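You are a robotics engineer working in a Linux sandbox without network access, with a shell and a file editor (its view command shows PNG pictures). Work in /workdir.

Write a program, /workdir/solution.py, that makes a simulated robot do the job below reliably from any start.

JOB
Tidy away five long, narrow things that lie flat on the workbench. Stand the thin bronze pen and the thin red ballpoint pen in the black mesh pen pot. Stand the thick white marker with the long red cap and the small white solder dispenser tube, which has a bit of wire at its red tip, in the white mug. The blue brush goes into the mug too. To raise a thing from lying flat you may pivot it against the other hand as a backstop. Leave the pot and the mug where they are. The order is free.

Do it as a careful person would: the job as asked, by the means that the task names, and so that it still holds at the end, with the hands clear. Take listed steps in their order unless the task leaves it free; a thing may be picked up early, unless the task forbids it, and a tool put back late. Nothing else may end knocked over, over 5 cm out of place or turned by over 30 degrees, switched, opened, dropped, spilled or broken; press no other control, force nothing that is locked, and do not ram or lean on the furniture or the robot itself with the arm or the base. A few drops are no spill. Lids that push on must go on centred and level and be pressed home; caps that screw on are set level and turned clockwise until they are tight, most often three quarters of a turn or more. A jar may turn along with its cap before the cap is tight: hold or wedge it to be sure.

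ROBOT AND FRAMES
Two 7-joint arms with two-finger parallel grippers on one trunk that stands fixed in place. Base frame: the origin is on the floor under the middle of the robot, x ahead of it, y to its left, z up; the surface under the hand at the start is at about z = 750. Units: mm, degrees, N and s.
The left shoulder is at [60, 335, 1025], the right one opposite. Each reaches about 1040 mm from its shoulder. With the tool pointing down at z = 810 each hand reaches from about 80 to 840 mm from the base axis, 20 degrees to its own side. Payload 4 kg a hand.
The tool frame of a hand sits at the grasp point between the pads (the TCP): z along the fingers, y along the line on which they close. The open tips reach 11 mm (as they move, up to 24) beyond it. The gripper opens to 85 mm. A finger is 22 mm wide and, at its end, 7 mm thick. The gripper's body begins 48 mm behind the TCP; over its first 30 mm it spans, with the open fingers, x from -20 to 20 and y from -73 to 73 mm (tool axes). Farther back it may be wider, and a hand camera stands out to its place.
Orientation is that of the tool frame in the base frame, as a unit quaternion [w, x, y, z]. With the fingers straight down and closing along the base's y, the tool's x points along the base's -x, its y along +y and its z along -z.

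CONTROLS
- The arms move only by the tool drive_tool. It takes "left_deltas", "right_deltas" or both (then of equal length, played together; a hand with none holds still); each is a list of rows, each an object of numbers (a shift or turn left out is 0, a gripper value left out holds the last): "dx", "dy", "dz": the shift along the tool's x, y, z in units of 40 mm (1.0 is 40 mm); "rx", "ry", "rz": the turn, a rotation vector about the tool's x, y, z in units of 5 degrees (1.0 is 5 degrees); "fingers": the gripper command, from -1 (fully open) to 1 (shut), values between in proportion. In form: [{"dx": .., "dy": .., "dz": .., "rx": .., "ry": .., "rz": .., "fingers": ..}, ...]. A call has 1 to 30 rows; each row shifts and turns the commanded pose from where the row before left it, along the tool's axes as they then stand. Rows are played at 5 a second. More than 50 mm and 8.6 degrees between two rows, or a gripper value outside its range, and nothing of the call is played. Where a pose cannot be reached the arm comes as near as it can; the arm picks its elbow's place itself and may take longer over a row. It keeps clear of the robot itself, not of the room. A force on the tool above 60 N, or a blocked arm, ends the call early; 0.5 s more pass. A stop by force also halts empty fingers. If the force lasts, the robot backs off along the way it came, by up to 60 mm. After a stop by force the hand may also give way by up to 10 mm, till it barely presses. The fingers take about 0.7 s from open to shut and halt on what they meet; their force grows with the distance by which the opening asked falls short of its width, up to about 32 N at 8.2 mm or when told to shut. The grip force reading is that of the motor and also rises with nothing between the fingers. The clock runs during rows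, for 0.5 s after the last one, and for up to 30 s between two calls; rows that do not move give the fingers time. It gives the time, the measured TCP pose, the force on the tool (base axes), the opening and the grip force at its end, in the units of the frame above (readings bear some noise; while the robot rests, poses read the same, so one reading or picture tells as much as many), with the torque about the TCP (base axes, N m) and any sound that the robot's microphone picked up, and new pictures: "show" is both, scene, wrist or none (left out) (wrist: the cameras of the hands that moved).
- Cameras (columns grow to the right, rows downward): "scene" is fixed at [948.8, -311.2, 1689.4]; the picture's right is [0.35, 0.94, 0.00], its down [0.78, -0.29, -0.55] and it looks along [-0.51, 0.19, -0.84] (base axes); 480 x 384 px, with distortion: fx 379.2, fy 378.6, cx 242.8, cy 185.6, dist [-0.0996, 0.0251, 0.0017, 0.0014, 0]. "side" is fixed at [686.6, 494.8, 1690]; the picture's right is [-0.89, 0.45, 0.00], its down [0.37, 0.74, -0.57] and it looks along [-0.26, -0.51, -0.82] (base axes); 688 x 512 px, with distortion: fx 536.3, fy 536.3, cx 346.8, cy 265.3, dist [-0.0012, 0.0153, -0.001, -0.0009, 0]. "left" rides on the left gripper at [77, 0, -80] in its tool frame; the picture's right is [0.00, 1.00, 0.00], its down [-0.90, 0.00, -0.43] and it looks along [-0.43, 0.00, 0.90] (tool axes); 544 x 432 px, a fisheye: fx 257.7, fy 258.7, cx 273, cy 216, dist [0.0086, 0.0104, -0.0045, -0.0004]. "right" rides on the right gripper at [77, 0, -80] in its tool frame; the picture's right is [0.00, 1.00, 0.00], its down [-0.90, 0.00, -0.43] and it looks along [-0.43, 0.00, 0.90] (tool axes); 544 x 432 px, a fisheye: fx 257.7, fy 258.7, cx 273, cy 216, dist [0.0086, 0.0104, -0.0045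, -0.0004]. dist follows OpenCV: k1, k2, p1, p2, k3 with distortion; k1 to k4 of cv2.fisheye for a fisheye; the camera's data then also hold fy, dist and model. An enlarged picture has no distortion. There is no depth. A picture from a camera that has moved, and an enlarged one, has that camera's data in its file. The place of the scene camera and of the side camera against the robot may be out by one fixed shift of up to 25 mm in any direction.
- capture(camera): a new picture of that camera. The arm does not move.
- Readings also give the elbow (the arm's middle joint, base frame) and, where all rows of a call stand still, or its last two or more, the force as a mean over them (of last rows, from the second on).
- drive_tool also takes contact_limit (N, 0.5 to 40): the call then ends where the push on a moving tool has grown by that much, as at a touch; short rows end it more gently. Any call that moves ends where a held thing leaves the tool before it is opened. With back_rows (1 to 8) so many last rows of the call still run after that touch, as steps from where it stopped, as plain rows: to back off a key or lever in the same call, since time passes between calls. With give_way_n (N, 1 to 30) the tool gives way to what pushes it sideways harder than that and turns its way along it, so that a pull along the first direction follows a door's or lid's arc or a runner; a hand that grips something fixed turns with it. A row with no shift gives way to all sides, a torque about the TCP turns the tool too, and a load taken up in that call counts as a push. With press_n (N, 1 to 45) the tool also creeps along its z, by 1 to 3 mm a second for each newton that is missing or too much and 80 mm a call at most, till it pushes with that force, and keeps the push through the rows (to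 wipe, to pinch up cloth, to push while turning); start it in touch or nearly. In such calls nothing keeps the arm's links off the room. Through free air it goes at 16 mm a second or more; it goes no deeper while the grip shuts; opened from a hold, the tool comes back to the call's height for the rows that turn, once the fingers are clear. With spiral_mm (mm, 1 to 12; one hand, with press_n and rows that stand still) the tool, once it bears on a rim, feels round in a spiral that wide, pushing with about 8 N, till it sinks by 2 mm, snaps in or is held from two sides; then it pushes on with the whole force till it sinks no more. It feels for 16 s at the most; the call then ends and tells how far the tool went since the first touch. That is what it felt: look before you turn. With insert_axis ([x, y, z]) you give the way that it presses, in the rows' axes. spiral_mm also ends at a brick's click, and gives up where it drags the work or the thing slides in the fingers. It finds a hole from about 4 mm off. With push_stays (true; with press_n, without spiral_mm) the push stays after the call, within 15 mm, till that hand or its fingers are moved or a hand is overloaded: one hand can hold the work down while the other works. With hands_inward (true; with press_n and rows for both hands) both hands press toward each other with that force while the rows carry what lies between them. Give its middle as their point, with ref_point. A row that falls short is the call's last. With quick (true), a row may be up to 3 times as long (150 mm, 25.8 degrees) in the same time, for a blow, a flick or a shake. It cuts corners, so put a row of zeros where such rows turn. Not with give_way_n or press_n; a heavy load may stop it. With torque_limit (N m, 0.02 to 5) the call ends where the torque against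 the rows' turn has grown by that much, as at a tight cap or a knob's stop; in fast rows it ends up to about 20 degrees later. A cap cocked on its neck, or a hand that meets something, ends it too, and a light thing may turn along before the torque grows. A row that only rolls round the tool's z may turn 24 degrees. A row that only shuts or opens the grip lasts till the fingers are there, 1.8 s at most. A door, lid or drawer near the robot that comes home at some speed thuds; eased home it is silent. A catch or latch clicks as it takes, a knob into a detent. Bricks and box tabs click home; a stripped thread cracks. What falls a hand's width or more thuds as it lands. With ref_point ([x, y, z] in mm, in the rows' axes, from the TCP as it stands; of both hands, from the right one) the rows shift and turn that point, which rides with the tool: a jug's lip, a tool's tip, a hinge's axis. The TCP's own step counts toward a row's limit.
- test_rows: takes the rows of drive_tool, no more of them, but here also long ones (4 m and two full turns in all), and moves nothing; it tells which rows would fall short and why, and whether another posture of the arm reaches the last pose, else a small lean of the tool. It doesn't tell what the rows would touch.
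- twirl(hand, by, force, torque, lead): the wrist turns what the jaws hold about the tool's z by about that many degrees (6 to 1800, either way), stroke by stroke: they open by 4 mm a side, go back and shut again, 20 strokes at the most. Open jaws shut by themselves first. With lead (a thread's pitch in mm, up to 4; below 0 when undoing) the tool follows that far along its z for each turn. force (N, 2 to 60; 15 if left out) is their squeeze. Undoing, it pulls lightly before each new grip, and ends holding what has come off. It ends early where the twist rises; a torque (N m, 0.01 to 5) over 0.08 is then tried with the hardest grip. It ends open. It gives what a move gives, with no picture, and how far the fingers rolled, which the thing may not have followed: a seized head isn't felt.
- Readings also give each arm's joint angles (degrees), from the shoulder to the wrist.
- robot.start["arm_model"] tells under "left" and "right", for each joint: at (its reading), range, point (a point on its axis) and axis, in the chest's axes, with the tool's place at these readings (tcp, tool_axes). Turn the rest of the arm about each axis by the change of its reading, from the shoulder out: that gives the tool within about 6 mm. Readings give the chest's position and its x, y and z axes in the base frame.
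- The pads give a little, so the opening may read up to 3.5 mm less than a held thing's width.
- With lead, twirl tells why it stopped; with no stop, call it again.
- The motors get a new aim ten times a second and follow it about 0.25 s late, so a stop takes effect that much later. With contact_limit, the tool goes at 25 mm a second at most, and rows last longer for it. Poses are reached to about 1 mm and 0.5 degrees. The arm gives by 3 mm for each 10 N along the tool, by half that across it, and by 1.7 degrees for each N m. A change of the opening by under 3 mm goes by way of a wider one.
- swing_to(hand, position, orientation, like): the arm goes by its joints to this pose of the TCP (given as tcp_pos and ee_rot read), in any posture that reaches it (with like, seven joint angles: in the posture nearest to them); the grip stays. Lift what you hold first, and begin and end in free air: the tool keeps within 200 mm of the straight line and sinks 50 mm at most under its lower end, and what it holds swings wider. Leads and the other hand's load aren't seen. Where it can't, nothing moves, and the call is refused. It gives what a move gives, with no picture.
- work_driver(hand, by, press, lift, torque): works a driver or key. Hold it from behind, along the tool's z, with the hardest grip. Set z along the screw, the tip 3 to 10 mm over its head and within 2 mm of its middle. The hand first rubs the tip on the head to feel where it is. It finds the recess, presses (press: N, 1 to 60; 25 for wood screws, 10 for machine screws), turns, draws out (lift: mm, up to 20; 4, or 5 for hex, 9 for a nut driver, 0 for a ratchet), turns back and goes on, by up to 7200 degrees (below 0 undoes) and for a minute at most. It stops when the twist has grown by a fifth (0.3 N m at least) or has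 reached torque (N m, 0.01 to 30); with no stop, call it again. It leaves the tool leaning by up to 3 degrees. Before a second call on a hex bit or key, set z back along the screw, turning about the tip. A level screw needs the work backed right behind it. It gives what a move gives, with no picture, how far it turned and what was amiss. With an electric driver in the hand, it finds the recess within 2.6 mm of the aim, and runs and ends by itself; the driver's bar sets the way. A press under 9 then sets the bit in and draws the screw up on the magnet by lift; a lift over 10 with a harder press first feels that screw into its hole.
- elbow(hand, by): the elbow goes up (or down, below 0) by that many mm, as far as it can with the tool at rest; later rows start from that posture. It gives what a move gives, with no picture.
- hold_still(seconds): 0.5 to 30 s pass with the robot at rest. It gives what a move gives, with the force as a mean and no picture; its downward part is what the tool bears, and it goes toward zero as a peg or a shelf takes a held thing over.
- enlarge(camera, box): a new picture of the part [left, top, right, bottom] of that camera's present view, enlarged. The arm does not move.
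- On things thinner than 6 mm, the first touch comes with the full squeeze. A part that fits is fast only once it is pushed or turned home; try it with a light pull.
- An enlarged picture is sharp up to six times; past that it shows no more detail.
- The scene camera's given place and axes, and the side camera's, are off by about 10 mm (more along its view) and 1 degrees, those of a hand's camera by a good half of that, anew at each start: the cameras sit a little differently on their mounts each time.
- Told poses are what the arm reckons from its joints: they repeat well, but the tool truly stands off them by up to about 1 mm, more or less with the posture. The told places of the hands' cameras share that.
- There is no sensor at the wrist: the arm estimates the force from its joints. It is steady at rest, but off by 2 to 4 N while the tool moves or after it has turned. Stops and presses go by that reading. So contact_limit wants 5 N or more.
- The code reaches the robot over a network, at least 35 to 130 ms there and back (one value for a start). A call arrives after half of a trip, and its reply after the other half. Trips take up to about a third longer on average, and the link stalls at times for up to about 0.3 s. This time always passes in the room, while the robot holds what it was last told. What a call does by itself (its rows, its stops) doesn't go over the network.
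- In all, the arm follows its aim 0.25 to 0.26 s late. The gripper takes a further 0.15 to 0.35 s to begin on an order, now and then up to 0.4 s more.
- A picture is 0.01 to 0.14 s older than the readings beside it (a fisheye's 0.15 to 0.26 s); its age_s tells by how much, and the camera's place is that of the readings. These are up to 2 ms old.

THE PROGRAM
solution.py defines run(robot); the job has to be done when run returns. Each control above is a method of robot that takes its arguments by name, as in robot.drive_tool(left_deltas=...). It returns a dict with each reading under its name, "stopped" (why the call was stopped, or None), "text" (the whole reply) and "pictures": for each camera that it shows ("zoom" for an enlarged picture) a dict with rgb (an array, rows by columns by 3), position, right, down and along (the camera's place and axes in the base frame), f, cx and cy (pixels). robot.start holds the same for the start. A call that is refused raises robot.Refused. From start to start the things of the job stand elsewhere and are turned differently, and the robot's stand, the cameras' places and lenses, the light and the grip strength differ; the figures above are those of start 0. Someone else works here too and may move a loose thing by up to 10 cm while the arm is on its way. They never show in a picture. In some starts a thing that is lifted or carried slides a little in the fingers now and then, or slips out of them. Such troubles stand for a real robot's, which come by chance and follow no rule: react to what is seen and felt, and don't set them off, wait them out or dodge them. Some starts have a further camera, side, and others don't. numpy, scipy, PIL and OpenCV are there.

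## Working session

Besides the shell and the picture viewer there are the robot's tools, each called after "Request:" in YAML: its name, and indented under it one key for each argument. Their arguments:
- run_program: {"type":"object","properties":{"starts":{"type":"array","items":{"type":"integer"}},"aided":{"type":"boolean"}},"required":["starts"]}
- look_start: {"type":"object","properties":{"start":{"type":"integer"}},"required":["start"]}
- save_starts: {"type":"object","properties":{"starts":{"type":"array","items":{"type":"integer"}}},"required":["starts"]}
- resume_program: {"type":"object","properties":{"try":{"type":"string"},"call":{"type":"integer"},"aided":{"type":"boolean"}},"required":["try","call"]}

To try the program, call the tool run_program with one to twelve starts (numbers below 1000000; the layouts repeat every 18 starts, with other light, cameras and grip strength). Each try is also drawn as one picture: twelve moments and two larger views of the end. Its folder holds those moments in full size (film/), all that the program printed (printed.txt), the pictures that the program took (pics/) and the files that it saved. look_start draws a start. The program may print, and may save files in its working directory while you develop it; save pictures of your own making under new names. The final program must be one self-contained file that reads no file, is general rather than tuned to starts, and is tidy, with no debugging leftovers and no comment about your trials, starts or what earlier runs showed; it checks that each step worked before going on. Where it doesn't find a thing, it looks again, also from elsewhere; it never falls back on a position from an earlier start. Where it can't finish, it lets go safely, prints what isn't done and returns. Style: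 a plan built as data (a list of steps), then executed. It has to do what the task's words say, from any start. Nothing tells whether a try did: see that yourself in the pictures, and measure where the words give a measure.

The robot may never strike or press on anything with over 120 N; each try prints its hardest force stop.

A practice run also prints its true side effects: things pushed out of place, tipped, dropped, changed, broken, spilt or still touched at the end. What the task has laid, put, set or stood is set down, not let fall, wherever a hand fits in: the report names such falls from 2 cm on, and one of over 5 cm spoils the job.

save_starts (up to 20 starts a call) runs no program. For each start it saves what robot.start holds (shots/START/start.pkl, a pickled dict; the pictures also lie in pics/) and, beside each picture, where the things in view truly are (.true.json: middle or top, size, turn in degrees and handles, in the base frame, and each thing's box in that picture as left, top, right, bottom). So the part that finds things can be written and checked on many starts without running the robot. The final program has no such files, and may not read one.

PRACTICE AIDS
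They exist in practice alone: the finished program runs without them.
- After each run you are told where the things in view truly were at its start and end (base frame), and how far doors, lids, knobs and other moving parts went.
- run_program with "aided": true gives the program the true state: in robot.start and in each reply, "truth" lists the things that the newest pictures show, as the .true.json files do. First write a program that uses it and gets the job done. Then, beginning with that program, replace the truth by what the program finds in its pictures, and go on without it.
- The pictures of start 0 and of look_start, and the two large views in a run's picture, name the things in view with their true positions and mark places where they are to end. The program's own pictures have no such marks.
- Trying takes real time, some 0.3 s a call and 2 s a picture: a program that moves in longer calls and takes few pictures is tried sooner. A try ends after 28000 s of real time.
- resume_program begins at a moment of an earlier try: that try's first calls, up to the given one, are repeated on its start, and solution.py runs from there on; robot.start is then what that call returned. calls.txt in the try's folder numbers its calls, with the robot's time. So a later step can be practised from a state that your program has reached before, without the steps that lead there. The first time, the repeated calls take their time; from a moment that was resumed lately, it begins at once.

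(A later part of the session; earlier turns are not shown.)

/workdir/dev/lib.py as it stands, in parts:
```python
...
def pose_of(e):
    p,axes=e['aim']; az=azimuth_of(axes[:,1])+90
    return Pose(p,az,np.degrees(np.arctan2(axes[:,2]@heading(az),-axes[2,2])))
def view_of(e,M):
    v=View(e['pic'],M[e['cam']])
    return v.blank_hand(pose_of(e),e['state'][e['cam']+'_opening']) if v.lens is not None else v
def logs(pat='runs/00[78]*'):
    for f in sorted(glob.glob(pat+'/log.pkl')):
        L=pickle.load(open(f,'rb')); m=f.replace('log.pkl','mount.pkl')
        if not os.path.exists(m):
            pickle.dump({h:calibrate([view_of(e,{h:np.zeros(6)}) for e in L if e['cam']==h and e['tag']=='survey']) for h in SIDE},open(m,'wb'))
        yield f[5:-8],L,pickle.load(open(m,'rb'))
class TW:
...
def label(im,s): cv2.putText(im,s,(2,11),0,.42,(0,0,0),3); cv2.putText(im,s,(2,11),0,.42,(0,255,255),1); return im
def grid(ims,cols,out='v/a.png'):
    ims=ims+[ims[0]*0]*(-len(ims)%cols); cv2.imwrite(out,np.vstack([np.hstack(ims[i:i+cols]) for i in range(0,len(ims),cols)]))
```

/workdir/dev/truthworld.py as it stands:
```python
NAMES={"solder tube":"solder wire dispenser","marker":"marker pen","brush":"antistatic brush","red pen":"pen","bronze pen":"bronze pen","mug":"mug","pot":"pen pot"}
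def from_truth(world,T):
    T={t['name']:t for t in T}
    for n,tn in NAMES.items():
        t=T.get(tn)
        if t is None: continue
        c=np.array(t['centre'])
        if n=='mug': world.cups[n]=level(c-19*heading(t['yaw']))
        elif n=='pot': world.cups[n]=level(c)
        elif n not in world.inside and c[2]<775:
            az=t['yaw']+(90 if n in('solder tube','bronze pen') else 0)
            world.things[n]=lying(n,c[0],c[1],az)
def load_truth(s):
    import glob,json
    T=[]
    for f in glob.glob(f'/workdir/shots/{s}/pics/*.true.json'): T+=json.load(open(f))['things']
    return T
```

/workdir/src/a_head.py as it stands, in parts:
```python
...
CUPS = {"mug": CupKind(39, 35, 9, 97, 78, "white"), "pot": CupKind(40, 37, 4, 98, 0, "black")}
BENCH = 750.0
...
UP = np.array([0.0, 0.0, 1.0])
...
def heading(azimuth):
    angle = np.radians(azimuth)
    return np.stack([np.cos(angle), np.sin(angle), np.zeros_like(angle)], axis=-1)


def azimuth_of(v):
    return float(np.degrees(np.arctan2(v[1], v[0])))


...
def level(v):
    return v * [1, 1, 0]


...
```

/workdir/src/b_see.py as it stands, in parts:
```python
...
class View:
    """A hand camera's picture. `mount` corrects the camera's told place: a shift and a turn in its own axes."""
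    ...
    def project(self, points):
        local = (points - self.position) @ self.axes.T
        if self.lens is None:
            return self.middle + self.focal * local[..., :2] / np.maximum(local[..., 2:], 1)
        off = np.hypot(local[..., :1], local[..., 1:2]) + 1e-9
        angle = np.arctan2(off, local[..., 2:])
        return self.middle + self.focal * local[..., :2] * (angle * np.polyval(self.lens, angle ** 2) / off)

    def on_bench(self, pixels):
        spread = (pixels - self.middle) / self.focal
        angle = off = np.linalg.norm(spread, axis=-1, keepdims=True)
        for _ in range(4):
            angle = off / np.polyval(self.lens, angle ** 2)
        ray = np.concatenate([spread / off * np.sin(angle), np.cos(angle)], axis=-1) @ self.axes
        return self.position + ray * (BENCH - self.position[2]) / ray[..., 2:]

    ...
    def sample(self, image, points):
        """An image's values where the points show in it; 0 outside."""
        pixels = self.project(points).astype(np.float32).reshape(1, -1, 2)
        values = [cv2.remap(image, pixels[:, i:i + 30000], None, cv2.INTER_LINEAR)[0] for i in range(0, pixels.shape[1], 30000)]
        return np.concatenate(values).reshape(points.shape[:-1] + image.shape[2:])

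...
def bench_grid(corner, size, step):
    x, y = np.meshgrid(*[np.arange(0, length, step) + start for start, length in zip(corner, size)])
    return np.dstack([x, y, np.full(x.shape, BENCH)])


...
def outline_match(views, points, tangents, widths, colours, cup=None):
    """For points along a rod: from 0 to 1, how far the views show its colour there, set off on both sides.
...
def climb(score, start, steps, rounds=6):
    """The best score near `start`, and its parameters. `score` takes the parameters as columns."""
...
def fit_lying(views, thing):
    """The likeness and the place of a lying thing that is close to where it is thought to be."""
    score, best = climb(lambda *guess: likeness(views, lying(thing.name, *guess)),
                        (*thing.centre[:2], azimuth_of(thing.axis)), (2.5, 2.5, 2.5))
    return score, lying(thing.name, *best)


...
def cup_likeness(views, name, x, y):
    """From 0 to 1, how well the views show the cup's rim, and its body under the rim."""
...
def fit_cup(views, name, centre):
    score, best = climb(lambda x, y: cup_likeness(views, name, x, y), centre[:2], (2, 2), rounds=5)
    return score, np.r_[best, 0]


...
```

View /workdir/start0/pics/000_side.png

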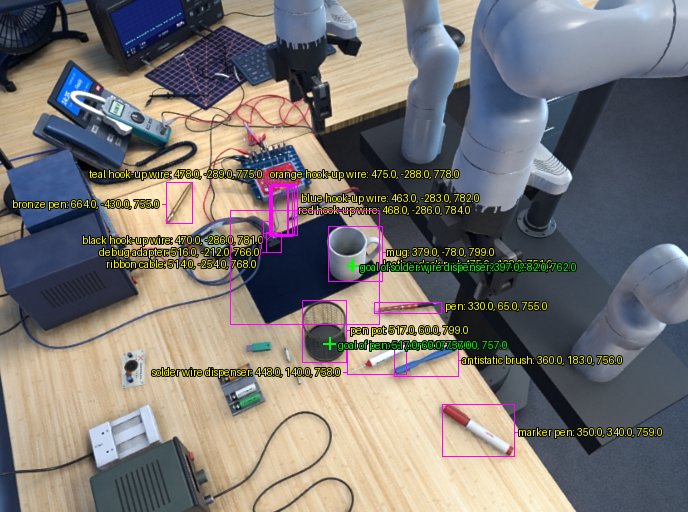

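```bash
cd /workdir; cat t5.py t6.py t7.py t2.py; ls runs runs/008_start1 runs/008_start1/pics | head -90; cat runs/008_start1/printed.txt | cut -c1-220 | head -90
```

```text
exec(open('dev/lib.py').read())
ims=[]
def hide(V,pts,r):
    out=[]
    for v in V:
        u=View(v.picture,np.zeros(6)); u.__dict__.update(v.__dict__); u.open=v.open.copy()
        for p in pts:
            cv2.circle(u.open,tuple(v.project(p).astype(int)),int(r*v.focal[0]/np.linalg.norm(p-v.position)*1.1)+1,0,-1)
        out.append(u)
    return out
for r,L,M in list(logs(sys.argv[1] if len(sys.argv)>1 else 'runs/00[78]*')):
    S=[e for e in L if e['tag']=='survey']; V=[view_of(e,M) for e in S]; w=TW(sum((e['truth'] for e in S),[]))
    print(r[4:],end=' ')
    for n in KINDS:
        O=[t for k,t in w.things.items() if k!=n and k=="marker"]; s,th=find_lying(V,n,O); e=err(th,w.things[n]); s2,t2=find_lying(hide(V,w.things[n].spine,12),n,O)
        print(f'{n[:4]} {s:.2f}/{s2:.2f}',*e.round().astype(int),end=' | ')
        if s2>.6*s: v=min(V,key=lambda v:-likeness([v],t2)); ims.append(label(strip(v,t2),f'{r[4:]} {n[:6]} {s2:.2f} {t2.centre[:2].round()}'))
    for n in CUPS:
        s,c=find_cup(V,n); s2,c2=find_cup(hide(V,[w.cups[n]+845*UP],50),n); print(f'{n} {s:.2f}/{s2:.2f}',*(c-w.cups[n])[:2].round().astype(int),end=' | ')
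    print("handle",wrap(find_handle(V,"mug",w.cups["mug"])-[t for e in S for t in e["truth"] if t["name"]=="mug"][0]["yaw"]))
if ims: grid(ims,4)
exec(open('dev/lib.py').read())
def draw(v,t,im,col):
    side=unit(np.cross(t.axis,t.centre-v.position))
    for sg in (1,-1): cv2.polylines(im,[(v.project(t.spine+sg*side*t.kind.radii[:,None])*16).astype(np.int32)],False,col,1,cv2.LINE_AA,4)
ims=[]
for r,L,M in logs('runs/008*'):
    tops={}
    for k,e in enumerate(L):
        if e['tag']=='over':
            n=e['name']; v=view_of(e,M); v.open[:]=1; c,a,top=e['hold']; th=Thing(n,c,a); tops[n]=top; P=pose_of(e)
            grip=-(c-np.array([-4,0,18]))@a
            s,t,b=fit_held([v],P,th,grip); T={t['name']:t for t in e['truth']}.get(NAMES[n]); w=TW(e['truth'])
            cup='pot' if 'pen' in n else 'mug'; sc,cc=fit_cup([view_of(e,M)],cup,w.cups[cup])
            print(r[4:],'held',n[:6],round(s,2),b.round(1),'centre err',(t.centre-P.to_tool(np.array(T['centre']))).round(),'cup',round(sc,2),(cc-w.cups[cup])[:2].round(1))
        if e['tag']=='cup' and (k+1==len(L) or L[k+1]['tag']!='cup'):
            E=[x for x in L[k-2:k+1] if x['tag']=='cup']; V=[view_of(x,M) for x in E]; cup=e['inside'][e['name']]; w=TW(e['truth']); sc,cc=fit_cup(V,cup,w.cups[cup])
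            I=[v.rgb[...,::-1].copy() for v in V]; print('     cup',len(V),round(sc,2),(cc-w.cups[cup])[:2].round(1),end=' ')
            for n,c in e['inside'].items():
                if c!=cup: continue
                t0=time.time(); s,t=fit_standing(V,n,cup,cc,tops[n]); T={t['name']:t for t in e['truth']}.get(NAMES[n])
                print('|',n[:6],round(s,2),T and (t.centre-T['centre']).round(),f'{time.time()-t0:.1f}s',end=' ')
                for v,im in zip(V,I): draw(v,t,im,(0,255,0))
            print()
            if e['name'] in('brush','bronze pen') and len(I)==3: ims+=[cv2.resize(im[60:484,60:484],(270,270),interpolation=cv2.INTER_AREA) for im in I]
grid(ims,6,'v/b.png')
exec(open('dev/lib.py').read())
for r,L,M in logs('runs/008_start[2375]'):
    h='left'; O=[]
    for e in L:
        if e['cam']==h and e['tag'] in('survey','over','after','cup','hover','low'):
            w=TW(e['truth']); v=view_of(e,M)
            for cup,c in w.cups.items():
                if np.linalg.norm(level(c-v.position))>260: continue
                sc,cc=fit_cup([v],cup,c)
                if sc>.3: O.append((e,c+845*UP,v.project(cc+845*UP),cup))
            if e['tag'] in('survey','hover','low','after'):
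              for n,t in w.things.items():
                if n in('brush','bronze pen') or np.linalg.norm(level(t.centre-v.position))>260: continue
                sc,tt=fit_lying([v],t)
                if sc>.45: O.append((e,t.centre,v.project(tt.centre),n))
    f=lambda m: np.array([(View(e['pic'],m).project(P)-uv)*np.linalg.norm(P-e['pic']['position'])/e['pic']['f'] for e,P,uv,n in O])
    m=least_squares(lambda m:f(m).ravel(),M[h],loss='soft_l1').x
    print(r,len(O),M[h],np.abs(f(M[h])).mean(0),'\n   truth fit',m,np.abs(f(m)).mean(0))
    if r[-1]=='2':
        for (e,P,uv,n),a,b in zip(O,f(M[h]),f(m)): print('      ',e['tag'],n[:5],round(pose_of(e).azimuth),round(pose_of(e).tilt),View(e['pic'],M[h]).project(P).round(),round(np.linalg.norm(P-e['pic']['position'])),a.round(1),b.round(1))
import pickle,time,sys
for f in ('src/a_head.py','src/b_arm.py','src/c_world.py','src/d_plan.py','src/e_hands.py','dev/truthworld.py'): exec(open(f).read())
np.set_printoptions(suppress=True,precision=0,linewidth=150)
for s in map(int,sys.argv[1:]):
    st=pickle.load(open(f'shots/{s}/start.pkl','rb')); w=World(); from_truth(w,load_truth(s))
    pl=Planner({h:Arm(st,h) for h in SIDE},w)
    for step in PLAN[1:-1]:
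        _,n,cup=step; t=time.time(); th=w.things[n]; r=pl.standing(th,cup); msg=''
        if not r:
            r2=pl.relaying(th,cup)
            if r2:
                pk,q,route,end=r2; th=pk.hold.seen_from(end); msg=f'RELAY {pk.hold.hand} {pk.place} {pk.pose.tilt} h{route[0].p[2]:.0f} spin {end.azimuth-pk.pose.azimuth:.0f} to {th.centre}'; w.things[n]=th; r=pl.standing(th,cup)
        if r:
            pk,q=r; route,end=pl.carry(pk.hold,pk.hover,q,pl.set_downs(pk.hold,cup))
            print(s,n,pk.hold.hand,pk.place,pk.pose.tilt,f'cost {pk.cost:.0f} az {pk.pose.azimuth:.0f}->{end.azimuth:.0f} lean {end.tilt-pk.hold.upright_tilt:.0f} z {end.to_base(pk.hold.foot)[2]:.0f}',q,msg,f'{time.time()-t:.1f}s')
            w.things[n]=pk.hold.seen_from(end); w.inside[n]=cup
        else: print(s,n,'FAIL',msg,f'{time.time()-t:.1f}s')
runs:
002_start0
003_start6
004_start0
005_start0
005_start4
006_start0
006_start18
007_start0
008_start1
008_start2
008_start3
008_start5
008_start7
008_start9

runs/008_start1:
calls.txt
film
film.png
log.pkl
mount.pkl
pics
printed.txt
solution.py

runs/008_start1/pics:
000_left.json
000_left.png
000_right.json
000_right.png
000_scene.json
000_scene.png
000_side.json
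000_side.png
005_right.json
005_right.png
008_right.json
008_right.png
012_right.json
012_right.png
020_left.json
020_left.png
023_left.json
023_left.png
027_left.json
027_left.png
033_left.json
033_left.png
037_left.json
037_left.png
043_left.json
043_left.png
050_left.json
050_left.png
060_left.json
060_left.png
064_left.json
064_left.png
070_left.json
070_left.png
074_left.json
074_left.png
079_left.json
079_left.png
084_left.json
084_left.png
088_zoom.json
088_zoom.png
092_zoom.json
092_zoom.png
099_left.json
099_left.png
103_left.json
103_left.png
108_left.json
108_left.png
112_left.json
112_left.png
117_left.json
117_left.png
121_left.json
121_left.png
126_zoom.json
126_zoom.png
129_zoom.json
129_zoom.png
137_left.json
137_left.png
141_left.json
solder tube relay left 4 Pose(p=array([530. , 105. , 775.2]), azimuth=90.0, tilt=0)
   grip 15.6 30.2 [1.0, 1.4, 0.5]
   relay 15.6 [-1.  0.  0.] (90, [792.0, 814.0])
   laid t=60.6 ([530.0, 90.0, 758.0], 0.0, 90, [747.0, 769.0])
solder tube left 7 52 -90
   grip 15.6 30.3 [0.0, 0.1, -1.4]
   lifted 15.6 [ 1. -0.  1.] (90, [852.0, 873.0])
   over 15.6 [ 0. -0.  1.] (166, [907.0, 1033.0])
   end Pose(p=array([ 514.8, -135.4,  843.5]), azimuth=59.999999999999986, tilt=np.float64(-24.0)) foot [  3.   5. 760.] lean 14 lane 16.3 hand 4.8
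   down 15.6 [-1. -1.  0.] (166, [758.0, 885.0])
   after t=106.2 ([503.0, -157.0, 819.0], 171.0, 156, [758.0, 880.0])
TROUBLE solder tube the left hand did not get there: the arm fell short 114.8 [Pose(p=array([ 462.3, -223.4,  988.2]), azimuth=60.15831508051194, tilt=np.float64(-0.21410888294721966)), Pose(p=array([ 280. , -599.7, 1099
marker left 38 44 123
   grip 20.0 31.0 [-0.1, 0.1, 0.9]
   lifted 20.0 [-1. -1. -1.] (0, [855.0, 873.0])
   over 20.0 [-0. -0.  1.] (90, [910.0, 1045.0])
   end Pose(p=array([ 539.1, -136.7,  874.5]), azimuth=60.0, tilt=np.float64(-45.99999999999999)) foot [ 17. -14. 760.] lean 0 lane 4.0 hand 2.8
   down 20.0 [ 0. -1.  0.] (90, [759.0, 895.0])
   after t=148.9 ([530.0, -152.0, 826.0], -155.0, 90, [759.0, 894.0])
TROUBLE marker the left hand did not get there: the arm fell short 157.4 [Pose(p=array([ 461.9, -222.6,  987.6]), azimuth=59.845237547897526, tilt=np.float64(-0.21356662569647342)), Pose(p=array([ 280. , -599.7, 1099.9])
brush left 44 44 69
   grip 12.4 30.7 [-1.4, 0.8, 0.8]
   lifted 12.4 [-3.  0.  3.] (7, [842.0, 878.0])
   over 12.4 [-2. -0.  2.] (97, [909.0, 1052.0])
   end Pose(p=array([ 505.3, -108.4,  884. ]), azimuth=60.000000000000014, tilt=np.float64(-46.0)) foot [-17.  14. 760.] lean 0 lane 6.5 hand 11.0
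   down 12.4 [-2. -0.  3.] (97, [759.0, 902.0])
   after t=192.8 ([523.0, -135.0, 820.0], 11.0, 93, [757.0, 884.0])
TROUBLE brush the left hand did not get there: the arm fell short 201.9 [Pose(p=array([ 462.4, -222.2,  988.2]), azimuth=60.001505184191295, tilt=np.float64(-0.05729842478802296)), Pose(p=array([ 280. , -599.7, 1099.9]),
red pen right -36 52 89
   grip 12.0 31.1 [-0.1, -0.4, 0.1]
   lifted 12.0 [-0.  0.  0.] (0, [855.0, 865.0])
   over 12.0 [ 1.  0. -1.] (90, [905.0, 1047.0])
   end Pose(p=array([449.2,  -1.2, 874.5]), azimuth=135.0, tilt=np.float64(-37.99999999999999)) foot [  0.   0. 755.] lean 0 lane 32.5 hand 13.6
   down 12.0 [ 1.  0. -1.] (90, [755.0, 897.0])
   after t=249.6 ([467.0, -17.0, 812.0], 151.0, 57, [751.0, 874.0])
   top red pen t=258.9 ([467.0, -17.0, 812.0], 151.0, 57, [751.0, 874.0])
bronze pen right -32 52 47
   grip 10.4 30.7 [1.4, 0.4, 0.9]
   lifted 10.4 [0. 0. 0.] (90, [855.0, 865.0])
   over 10.4 [ 1. -0. -1.] (0, [905.0, 1035.0])
   end Pose(p=array([473. ,  -7.1, 864.5]), azimuth=-45.0, tilt=np.float64(-38.0)) foot [ -4.  22. 755.] lean 0 lane 7.0 hand 2.1
   down 10.4 [ 1. -1. -1.] (0, [755.0, 885.0])
   after t=300.8 ([461.0, 5.0, 819.0], -135.0, 0, [754.0, 884.0])
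   top red pen t=310.5 ([467.0, -17.0, 812.0], 151.0, 57, [751.0, 874.0])
   top bronze pen t=310.5 ([461.0, 5.0, 819.0], -135.0, 0, [754.0, 884.0])
                                                                                                                                                                                                                            
```

```bash
cd /workdir; export OMP_NUM_THREADS=1; cat > t8.py <<'E'
exec(open('dev/lib.py').read())
r,L,M=next(logs(sys.argv[1]))
tags=sys.argv[2].split(',')
ims=[label(e['pic']['rgb'][...,::-1].copy(),e['tag']+' '+e.get('name','')) for e in L if e['tag'] in tags][:int(sys.argv[3]) if len(sys.argv)>3 else 6]
grid(ims,3)
E
python t8.py runs/008_start3 survey
```

```text
(no output)
```

View /workdir/v/a.png

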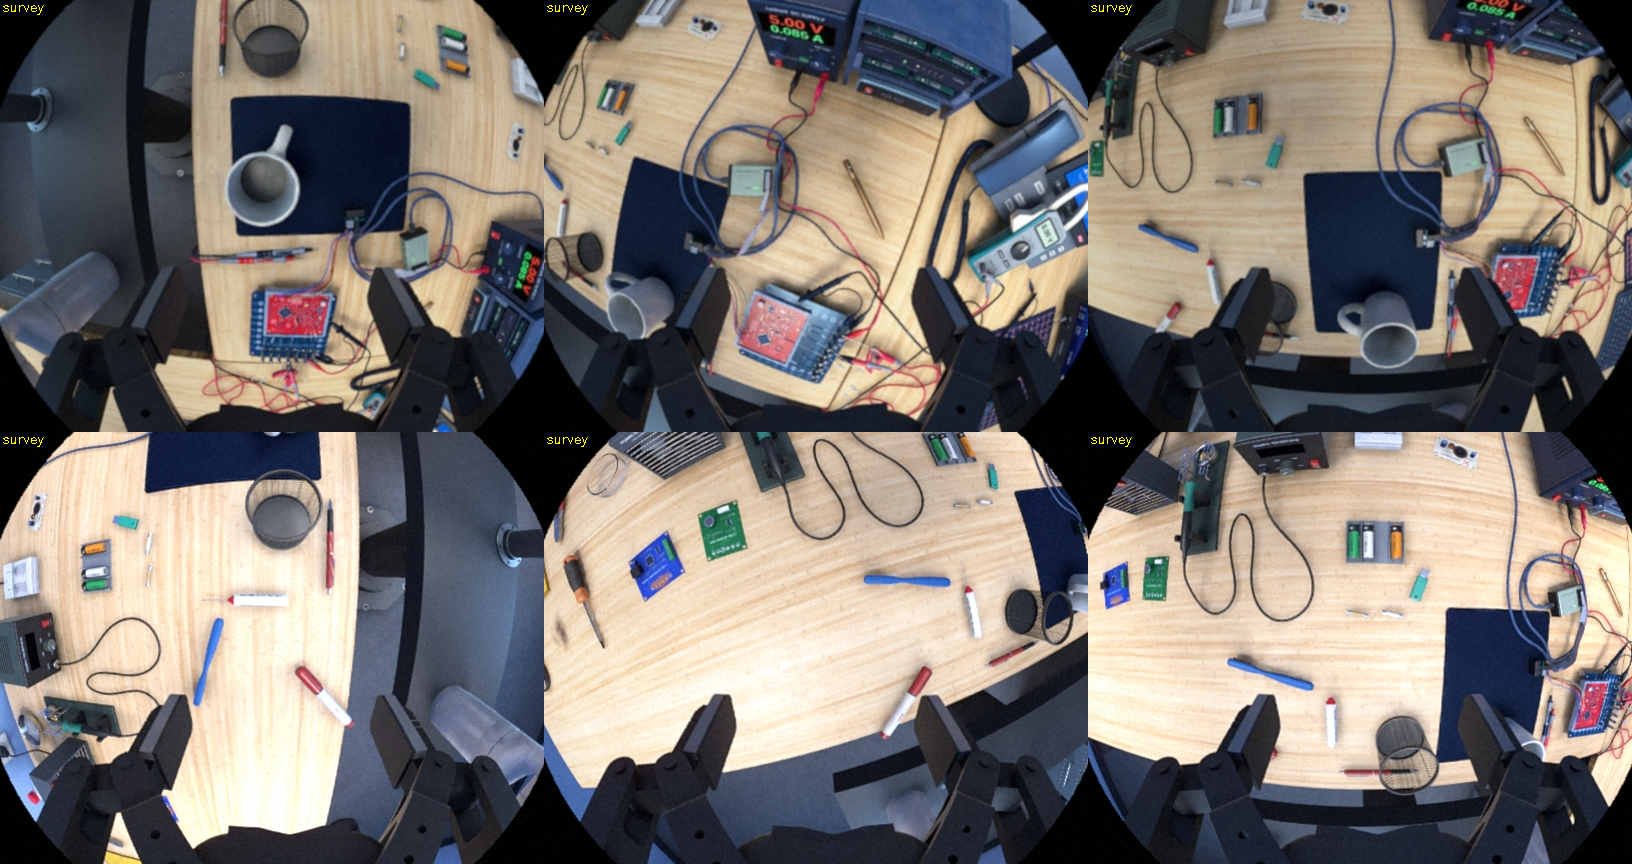

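```bash
cd /workdir; export OMP_NUM_THREADS=1; cat > t9.py <<'E'
exec(open('dev/lib.py').read())
ims=[]
for r,L,M in logs('runs/00[78]*'):
    S=[e for e in L if e['tag']=='survey']; w=TW(sum((e['truth'] for e in S),[])); c=w.cups['pot']; print(r,c,w.cups['mug'])
    for e in S:
        v=view_of(e,M); u=v.project(c+800*UP).astype(int)
        im=cv2.getRectSubPix(v.rgb[...,::-1].copy(),(120,120),tuple(map(float,np.clip(u,0,[543,431]))))
        ims.append(label(cv2.resize(im,(200,200),interpolation=cv2.INTER_CUBIC),f'{r[4:]} {cup_likeness([v],"pot",*c[:2]):.2f}'))
grid(ims,6)
for s in range(18):
    w=TW(load_truth(s)); print(s,{k:v[:2].round() for k,v in w.cups.items()},{k:(*t.centre[:2].round(),round(azimuth_of(t.axis))) for k,t in w.things.items()})
E
python t9.py | sed 's/np.float64//g; s/array//g'
```

```text
007_start0 [517.  60.   0.] [397.51 -82.27   0.  ]
008_start1 [463. -15.   0.] [ 513.7  -137.29    0.  ]
008_start2 [576.  39.   0.] [517.34 -70.07   0.  ]
008_start3 [395.  29.   0.] [ 385.58 -157.49    0.  ]
008_start5 [512.  45.   0.] [ 469.   -118.67    0.  ]
008_start7 [390.  59.   0.] [468.9  -77.01   0.  ]
008_start9 [ 712. -118.    0.] [ 511.93 -176.66    0.  ]
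0 {'mug': ([398., -82.]), 'pot': ([517.,  60.])} {'solder tube': ((448.0), (140.0), 0), 'marker': ((350.0), (340.0), -63), 'brush': ((360.0), (183.0), -1), 'red pen': ((330.0), (65.0), 161), 'bronze pen': ((664.0), (-430.0), 47)}
1 {'mug': ([ 514., -137.]), 'pot': ([463., -15.])} {'solder tube': ((498.0), (90.0), 0), 'marker': ((377.0), (200.0), -57), 'brush': ((479.0), (235.0), -111), 'red pen': ((351.0), (-26.0), 89), 'bronze pen': ((713.0), (-480.0), 47)}
2 {'mug': ([517., -70.]), 'pot': ([576.,  39.])} {'solder tube': ((498.0), (140.0), 0), 'marker': ((429.0), (255.0), 125), 'brush': ((565.0), (235.0), -46), 'red pen': ((355.0), (73.0), -78), 'bronze pen': ((713.0), (-430.0), 47)}
3 {'mug': ([ 386., -157.]), 'pot': ([395.,  29.])} {'solder tube': ((448.0), (140.0), 0), 'marker': ((320.0), (290.0), -47), 'brush': ((504.0), (235.0), 72), 'red pen': ((325.0), (60.0), -90), 'bronze pen': ((663.0), (-430.0), 47)}
4 {'mug': ([388., -85.]), 'pot': ([526.,  33.])} {'solder tube': ((448.0), (140.0), 0), 'marker': ((339.0), (167.0), 97), 'brush': ((463.0), (351.0), 148), 'red pen': ((286.0), (2.0), 88), 'bronze pen': ((663.0), (-430.0), 47)}
5 {'mug': ([ 469., -119.]), 'pot': ([512.,  45.])} {'solder tube': ((498.0), (140.0), 0), 'marker': ((387.0), (300.0), -79), 'brush': ((533.0), (269.0), -4), 'red pen': ((381.0), (18.0), -33), 'bronze pen': ((713.0), (-430.0), 47)}
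6 {'mug': ([ 449., -119.]), 'pot': ([456.,  55.])} {'solder tube': ((498.0), (140.0), 0), 'marker': ((363.0), (331.0), 74), 'brush': ((597.0), (103.0), 92), 'red pen': ((357.0), (125.0), 111), 'bronze pen': ((713.0), (-430.0), 47)}
7 {'mug': ([469., -77.]), 'pot': ([390.,  59.])} {'solder tube': ((448.0), (140.0), 0), 'marker': ((350.0), (282.0), -136), 'brush': ((535.0), (468.0), 77), 'red pen': ((300.0), (106.0), -98), 'bronze pen': ((663.0), (-430.0), 47)}
8 {'mug': ([ 421., -137.]), 'pot': ([498.,  21.])} {'solder tube': ((498.0), (140.0), 0), 'marker': ((393.0), (341.0), 43), 'brush': ((536.0), (460.0), 20), 'red pen': ((375.0), (60.0), -90), 'bronze pen': ((713.0), (-430.0), 47)}
9 {'mug': ([ 512., -177.]), 'pot': ([ 712., -118.])} {'solder tube': ((498.0), (90.0), 0), 'marker': ((440.0), (194.0), 73), 'brush': ((568.0), (366.0), 37), 'red pen': ((387.0), (-39.0), -8), 'bronze pen': ((714.0), (-480.0), 47)}
10 {'mug': ([ 508., -119.]), 'pot': ([559.,  53.])} {'solder tube': ((548.0), (140.0), 0), 'marker': ((420.0), (326.0), 93), 'brush': ((617.0), (469.0), 113), 'red pen': ((425.0), (60.0), -90), 'bronze pen': ((763.0), (-430.0), 47)}
11 {'mug': ([441., -92.]), 'pot': ([478.,  51.])} {'solder tube': ((498.0), (140.0), 0), 'marker': ((383.0), (256.0), -114), 'brush': ((531.0), (322.0), 2), 'red pen': ((342.0), (16.0), -81), 'bronze pen': ((713.0), (-430.0), 47)}
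12 {'mug': ([634., -82.]), 'pot': ([576.,  51.])} {'solder tube': ((548.0), (140.0), 0), 'marker': ((440.0), (230.0), -90), 'brush': ((523.0), (446.0), -117), 'red pen': ((425.0), (38.0), 131), 'bronze pen': ((763.0), (-430.0), 47)}
13 {'mug': ([ 472., -168.]), 'pot': ([534.,  55.])} {'solder tube': ((498.0), (140.0), 0), 'marker': ((383.0), (320.0), -31), 'brush': ((563.0), (433.0), -8), 'red pen': ((391.0), (45.0), -28), 'bronze pen': ((713.0), (-430.0), 47)}
14 {'mug': ([447., -86.]), 'pot': ([526.,  33.])} {'solder tube': ((448.0), (140.0), 0), 'marker': ((320.0), (318.0), 64), 'brush': ((427.0), (376.0), -116), 'red pen': ((366.0), (103.0), 5), 'bronze pen': ((663.0), (-430.0), 47)}
15 {'mug': ([ 468., -104.]), 'pot': ([769., -64.])} {'solder tube': ((548.0), (140.0), 0), 'marker': ((446.0), (327.0), -7), 'brush': ((425.0), (217.0), -55), 'red pen': ((443.0), (49.0), -93), 'bronze pen': ((763.0), (-430.0), 47)}
16 {'mug': ([ 424., -117.]), 'pot': ([563.,  40.])} {'solder tube': ((498.0), (140.0), 0), 'marker': ((351.0), (219.0), -108), 'brush': ((546.0), (321.0), 156), 'red pen': ((375.0), (60.0), -90), 'bronze pen': ((713.0), (-430.0), 47)}
17 {'mug': ([ 426., -118.]), 'pot': ([555.,   4.])} {'solder tube': ((498.0), (90.0), 0), 'marker': ((383.0), (253.0), -3), 'brush': ((570.0), (402.0), -110), 'red pen': ((402.0), (20.0), -12), 'bronze pen': ((714.0), (-480.0), 47)}
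```

View /workdir/v/a.png

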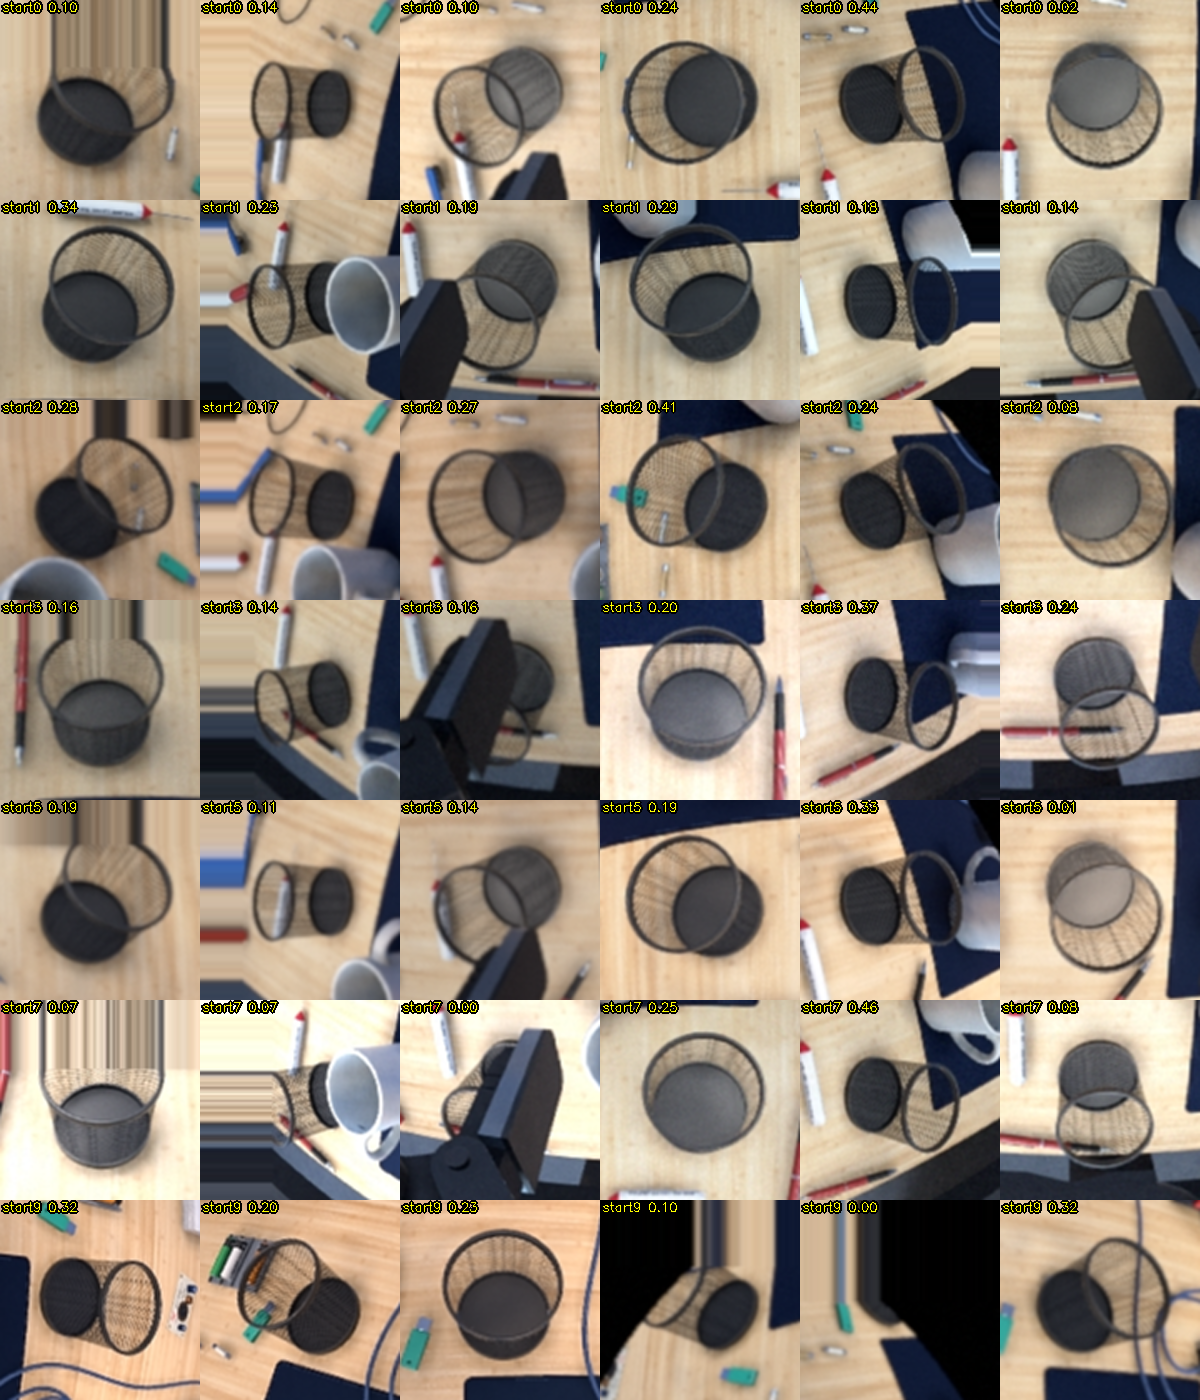

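```bash
cd /workdir; export OMP_NUM_THREADS=1; cat > t10.py <<'E'
exec(open('dev/lib.py').read())
def calib(views,mount,wood=False,near=420):
    step, corner = 1.5, np.mean([view.position[:2] for view in views], axis=0) - 450
    grid = bench_grid(corner, (900, 900), step)
    def ok(view):
        m=cv2.erode(view.open, np.ones((21, 21)), borderValue=0)
        u=(view.sample(m, grid) > 0.9) & (np.linalg.norm(level(grid - view.position), axis=2) < min(near,1.5*(view.position[2]-BENCH)))
        if wood:
            t=view.sample(view.tones,grid); w=(t[...,0]>-0.5)&(abs(t[...,1])<.12)&(abs(t[...,2])<.25)
            u&=cv2.erode(np.uint8(w),np.ones((wood,wood)))>0
        return u
    usable=[ok(v) for v in views]
    def grain(view):
        grey = np.log(view.sample(view.rgb.mean(axis=2), grid) + 10)
        detail = cv2.GaussianBlur(grey, None, 1) - cv2.GaussianBlur(grey, None, 6)
        return np.clip(128 + 50 * detail / (np.sqrt(cv2.GaussianBlur(detail ** 2, None, 8)) + 0.01), 0, 255).astype(np.uint8)
    def misfit(mount):
        moved = [View(view.picture, mount) for view in views]
        return np.concatenate([((moved[i].on_bench(a) - moved[j].on_bench(b)) @ ways).ravel() for i, j, a, b, ways in pairs]
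                              + [mount / [15, 15, 15, 2, 2, 2]])
    for levels, slack in ((1, 1.0), (1, 0.5)):
        moved, pairs = [View(view.picture, mount) for view in views], []
        images = [grain(view) for view in moved]
        for i, j in combinations(range(len(views)), 2):
            spots = cv2.goodFeaturesToTrack(images[i], 250, 0.02, 12, mask=np.uint8(usable[i] & usable[j]), blockSize=9)
            if spots is None: continue
            others, found, error = cv2.calcOpticalFlowPyrLK(images[i], images[j], spots, None, maxLevel=levels)
            good = (found[:, 0] > 0) & (error[:, 0] < 22)
            a, b = [np.c_[corner + step * cells[good, 0], np.full(good.sum(), BENCH)] for cells in (spots, others)]
            pairs.append((i, j, moved[i].project(a), moved[j].project(b), np.eye(3)[:,:2]))
        for scale in (2 * slack, 0.7 * slack):
            mount = least_squares(misfit, mount, loss="cauchy", f_scale=scale, x_scale=[8, 8, 8, 1, 1, 1], max_nfev=25, ftol=1e-5).x
    return mount,sum(len(p[2]) for p in pairs),np.median(abs(misfit(mount)))
def evalm(L,h,m):
    A=[];B=[]
    for e in L:
        if e['cam']!=h or e['tag'] not in('over','after','cup','hover','low'): continue
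        w=TW(e['truth']); v=view_of(e,{h:m}); d=heading(pose_of(e).azimuth); R=np.array([d,np.cross(UP,d)])
        if e['tag'] in('hover','low'):
            t=w.things.get(e['name'])
            if t is None or e['name'] in('brush','bronze pen'): continue
            sc,tt=fit_lying([v],t)
            if sc>.4: A.append(R@(tt.centre-t.centre))
        elif 'mug' in w.cups and 'pen' not in e['name']:
            sc,cc=fit_cup([v],'mug',w.cups['mug'])
            if sc>.3: B.append(R@(cc-w.cups['mug']))
    return f'things {np.mean(A,0)} mug {np.mean(B,0)} rms {np.sqrt(np.mean(np.square(B),0))}'
if __name__=='__main__':
  for r,L,M in logs('runs/008*'):
    h='left'; print(r,M[h],evalm(L,h,M[h]))
    S=[view_of(e,M) for e in L if e['cam']==h and e['tag']=='survey']; C=[view_of(e,M) for e in L if e['cam']==h and e['tag'] in('hover','low')][:4]
    for nm,V,wood in (('wood',S,15),('close',S+C,0),('both',S+C,15)):
        m,n,res=calib(V,M[h],wood); print('     ',nm,m,n,round(res,2),evalm(L,h,m))
E
timeout 550 python t10.py
```

```text
008_start1 [-0.35 -3.96  3.22  0.42 -0.05 -0.57] things [ 0.41 -0.96] mug [-2.61 -0.36] rms [2.8  0.77]
      wood [-0.31 -3.74  3.26  0.39 -0.05 -0.56] 546 0.23 things [ 0.33 -0.98] mug [-2.75 -0.41] rms [2.95 0.84]
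      close [-0.25 -4.14  2.93  0.46 -0.08 -0.63] 1767 0.52 things [ 0.01 -1.03] mug [-2.53 -0.68] rms [2.74 1.01]
      both [-0.28 -4.19  2.89  0.47 -0.08 -0.62] 1627 0.39 things [ 0.01 -1.02] mug [-2.47 -0.58] rms [2.66 0.92]
008_start2 [ 0.49  3.91  9.17 -0.33  0.08  0.11] things [ 2.62 -0.39] mug [-3.97 -1.29] rms [4.01 1.36]
      wood [ 0.45  4.07  9.07 -0.35  0.07  0.1 ] 495 0.36 things [ 2.35 -0.31] mug [-3.99 -1.25] rms [4.03 1.33]
      close [-0.06  3.7   8.84 -0.31  0.02  0.1 ] 1531 0.67 things [2.83 0.  ] mug [-3.71 -0.99] rms [3.74 1.09]
      both [-0.09  3.66  8.76 -0.3   0.02  0.1 ] 1143 0.44 things [2.87 0.01] mug [-3.65 -0.97] rms [3.7  1.06]
008_start3 [-3.96  2.66  4.47 -0.37 -0.02  0.56] things [ 1.17 -0.06] mug [-1.54 -0.65] rms [2.1  1.13]
      wood [-3.92  2.93  4.41 -0.4  -0.02  0.55] 570 0.36 things [1. 0.] mug [-1.38 -0.65] rms [2.17 1.16]
      close [-4.2   3.69  4.77 -0.49 -0.06  0.54] 1884 0.6 things [0.57 0.21] mug [-2.15 -0.48] rms [2.62 1.06]
      both [-4.17  3.68  4.72 -0.48 -0.06  0.54] 1590 0.45 things [0.57 0.21] mug [-2.14 -0.65] rms [2.61 1.3 ]
008_start5 [-8.31 -1.99  0.28  0.34  0.66 -0.24] things [ 0.71 -1.58] mug [-1.14 -0.94] rms [1.74 1.14]
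      wood [-8.23 -1.63  0.3   0.29  0.66 -0.24] 405 0.29 things [ 0.02 -1.61] mug [-1.35 -0.91] rms [1.89 1.09]
      close [-8.62 -2.15  0.36  0.32  0.65 -0.21] 1364 0.66 things [ 0.98 -1.3 ] mug [-1.   -0.53] rms [1.68 0.82]
      both [-8.57 -2.06  0.23  0.31  0.66 -0.2 ] 1099 0.43 things [ 1.05 -1.32] mug [-0.94 -0.51] rms [1.58 0.82]
008_start7 [  0.12   3.75 -10.54  -0.3    0.13   0.4 ] things [2.62 0.93] mug [-4.06  0.89] rms [4.12 1.06]
      wood [  0.09   3.87 -10.79  -0.31   0.12   0.39] 498 0.32 things [1.52 0.85] mug [-3.92  0.86] rms [3.99 1.04]
      close [  0.22   3.75 -11.58  -0.28   0.11   0.37] 1642 0.72 things [2.25 0.77] mug [-3.5  0.6] rms [3.55 0.93]
      both [  0.16   3.66 -11.59  -0.26   0.1    0.37] 1130 0.4 things [2.27 0.73] mug [-3.49  0.71] rms [3.54 0.91]
008_start9 [ 1.45  7.5   4.49  0.32  0.56 -0.5 ] things [ 1.04 -1.31] mug [-2.63  1.47] rms [2.68 1.57]
      wood [ 1.69  7.9   4.39  0.27  0.59 -0.51] 454 0.31 things [ 0.82 -1.49] mug [-2.72  1.27] rms [2.78 1.38]
      close [ 0.68  7.92  4.45  0.26  0.49 -0.54] 1601 0.58 things [ 0.81 -0.77] mug [-2.81  1.85] rms [2.86 1.94]
      both [ 0.82  7.88  4.33  0.27  0.51 -0.55] 1456 0.48 things [ 0.81 -0.85] mug [-2.58  1.88] rms [2.71 2.02]
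```

```bash
cd /workdir; export OMP_NUM_THREADS=1; cat > t11.py <<'E'
exec(open('dev/lib.py').read())
around=heading(np.arange(0,360,6.))
def sc(V,c,col,w):
    def f(x,y,z,r):
        rim=np.stack([c[0]+x,c[1]+y,z],-1)[:,None]+r[:,None,None]*around
        return outline_match(V,rim,np.cross(UP,around),np.full(60,w),np.full(60,col)).mean(-1)
    return f
for r,L,M in logs('runs/008*'):
    w=TW(sum((e['truth'] for e in L if e['tag']=='survey'),[]))
    for cup,h in(('mug','left'),('pot','right')):
      for tags in (('survey',),('over','after'),('cup',)):
        V=[view_of(e,M) for e in L if e['tag'] in tags and (e['tag']=='survey' or ('pen' in e['name'])==(cup=='pot'))]
        if not V: continue
        s,b=climb(sc(V,w.cups[cup],CUPS[cup].colour,4.),(0,0,845,37.5),(1.5,1.5,2,1),9); print(r,cup,tags[0],len(V),round(s,2),b)
print([t for e in L for t in e['truth'] if t['name'] in('mug','pen pot')][:2])
E
timeout 550 python t11.py
```

```text
008_start1 mug survey 6 0.77 [ -0.95  -1.66 846.43  37.83]
008_start1 mug over 6 0.77 [ -0.32  -2.06 848.05  37.72]
008_start1 mug cup 6 0.74 [ -0.39  -2.34 846.83  38.01]
008_start1 pot survey 6 0.45 [ -0.69  -0.79 842.32  39.53]
008_start1 pot over 4 0.51 [ -0.68  -0.08 847.99  38.12]
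008_start1 pot cup 6 0.31 [  1.36  -1.69 842.58  39.43]
008_start2 mug survey 6 0.6 [ -0.89  -1.67 846.53  37.7 ]
008_start2 mug over 4 0.8 [ -0.49  -3.59 848.24  37.65]
008_start2 mug cup 6 0.68 [ -0.25  -3.84 845.71  37.51]
008_start2 pot survey 6 0.41 [ -0.1   -0.83 843.77  39.03]
008_start2 pot over 4 0.52 [  0.51  -0.07 849.87  38.26]
008_start2 pot cup 2 0.41 [  0.3    0.62 850.19  38.24]
008_start3 mug survey 6 0.59 [  0.36   0.72 847.48  37.65]
008_start3 mug over 4 0.6 [  0.18   1.25 850.03  37.21]
008_start3 mug cup 6 0.66 [  1.03   0.74 846.58  37.83]
008_start3 pot survey 6 0.32 [  0.05  -1.06 841.69  39.3 ]
008_start3 pot over 4 0.6 [  0.96  -0.76 846.57  38.74]
008_start3 pot cup 6 0.41 [  1.45   0.36 844.17  39.  ]
008_start5 mug survey 6 0.6 [ -0.27  -0.19 845.    37.94]
008_start5 mug over 6 0.67 [  1.15   1.88 848.78  37.35]
008_start5 mug cup 8 0.77 [  1.09   2.01 847.04  37.5 ]
008_start5 pot survey 6 0.37 [ -0.22   1.04 841.54  39.56]
008_start5 pot over 4 0.55 [ -1.29   0.3  849.85  38.32]
008_start5 pot cup 6 0.31 [  2.15  -1.28 843.81  38.94]
008_start7 mug survey 6 0.59 [ -1.7   -1.28 845.29  37.88]
008_start7 mug over 2 0.73 [ -2.62  -2.21 847.83  37.7 ]
008_start7 mug cup 3 0.72 [ -1.89  -2.65 845.71  37.98]
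008_start7 pot survey 6 0.31 [ -0.69  -0.61 842.29  39.18]
008_start7 pot over 4 0.5 [  0.    -0.68 848.49  38.34]
008_start7 pot cup 6 0.34 [ -0.27  -2.15 845.35  38.85]
008_start9 mug survey 6 0.75 [ -1.34  -1.74 845.29  37.81]
008_start9 mug over 6 0.74 [ -1.77  -0.38 848.51  37.38]
008_start9 mug cup 4 0.8 [ -1.82  -1.06 846.13  38.26]
008_start9 pot survey 6 0.51 [ -0.39  -1.23 842.12  39.39]
008_start9 pot over 4 0.53 [ -0.81   0.24 848.15  38.32]
[{'name': 'pen pot', 'centre': [712.0, -118.0, 799.0], 'size': [80.0, 80.0, 98.0], 'yaw': -96.0, 'tilt': 0, 'foot_top_z': [750.0, 848.0]}, {'name': 'mug', 'centre': [493.0, -175.0, 799.0], 'size': [116.0, 78.0, 95.0], 'yaw': 175.0, 'tilt': 0, 'foot_top_z': [752.0, 847.0], 'handles': [[440.0, -171.0, 807.0]]}]
```

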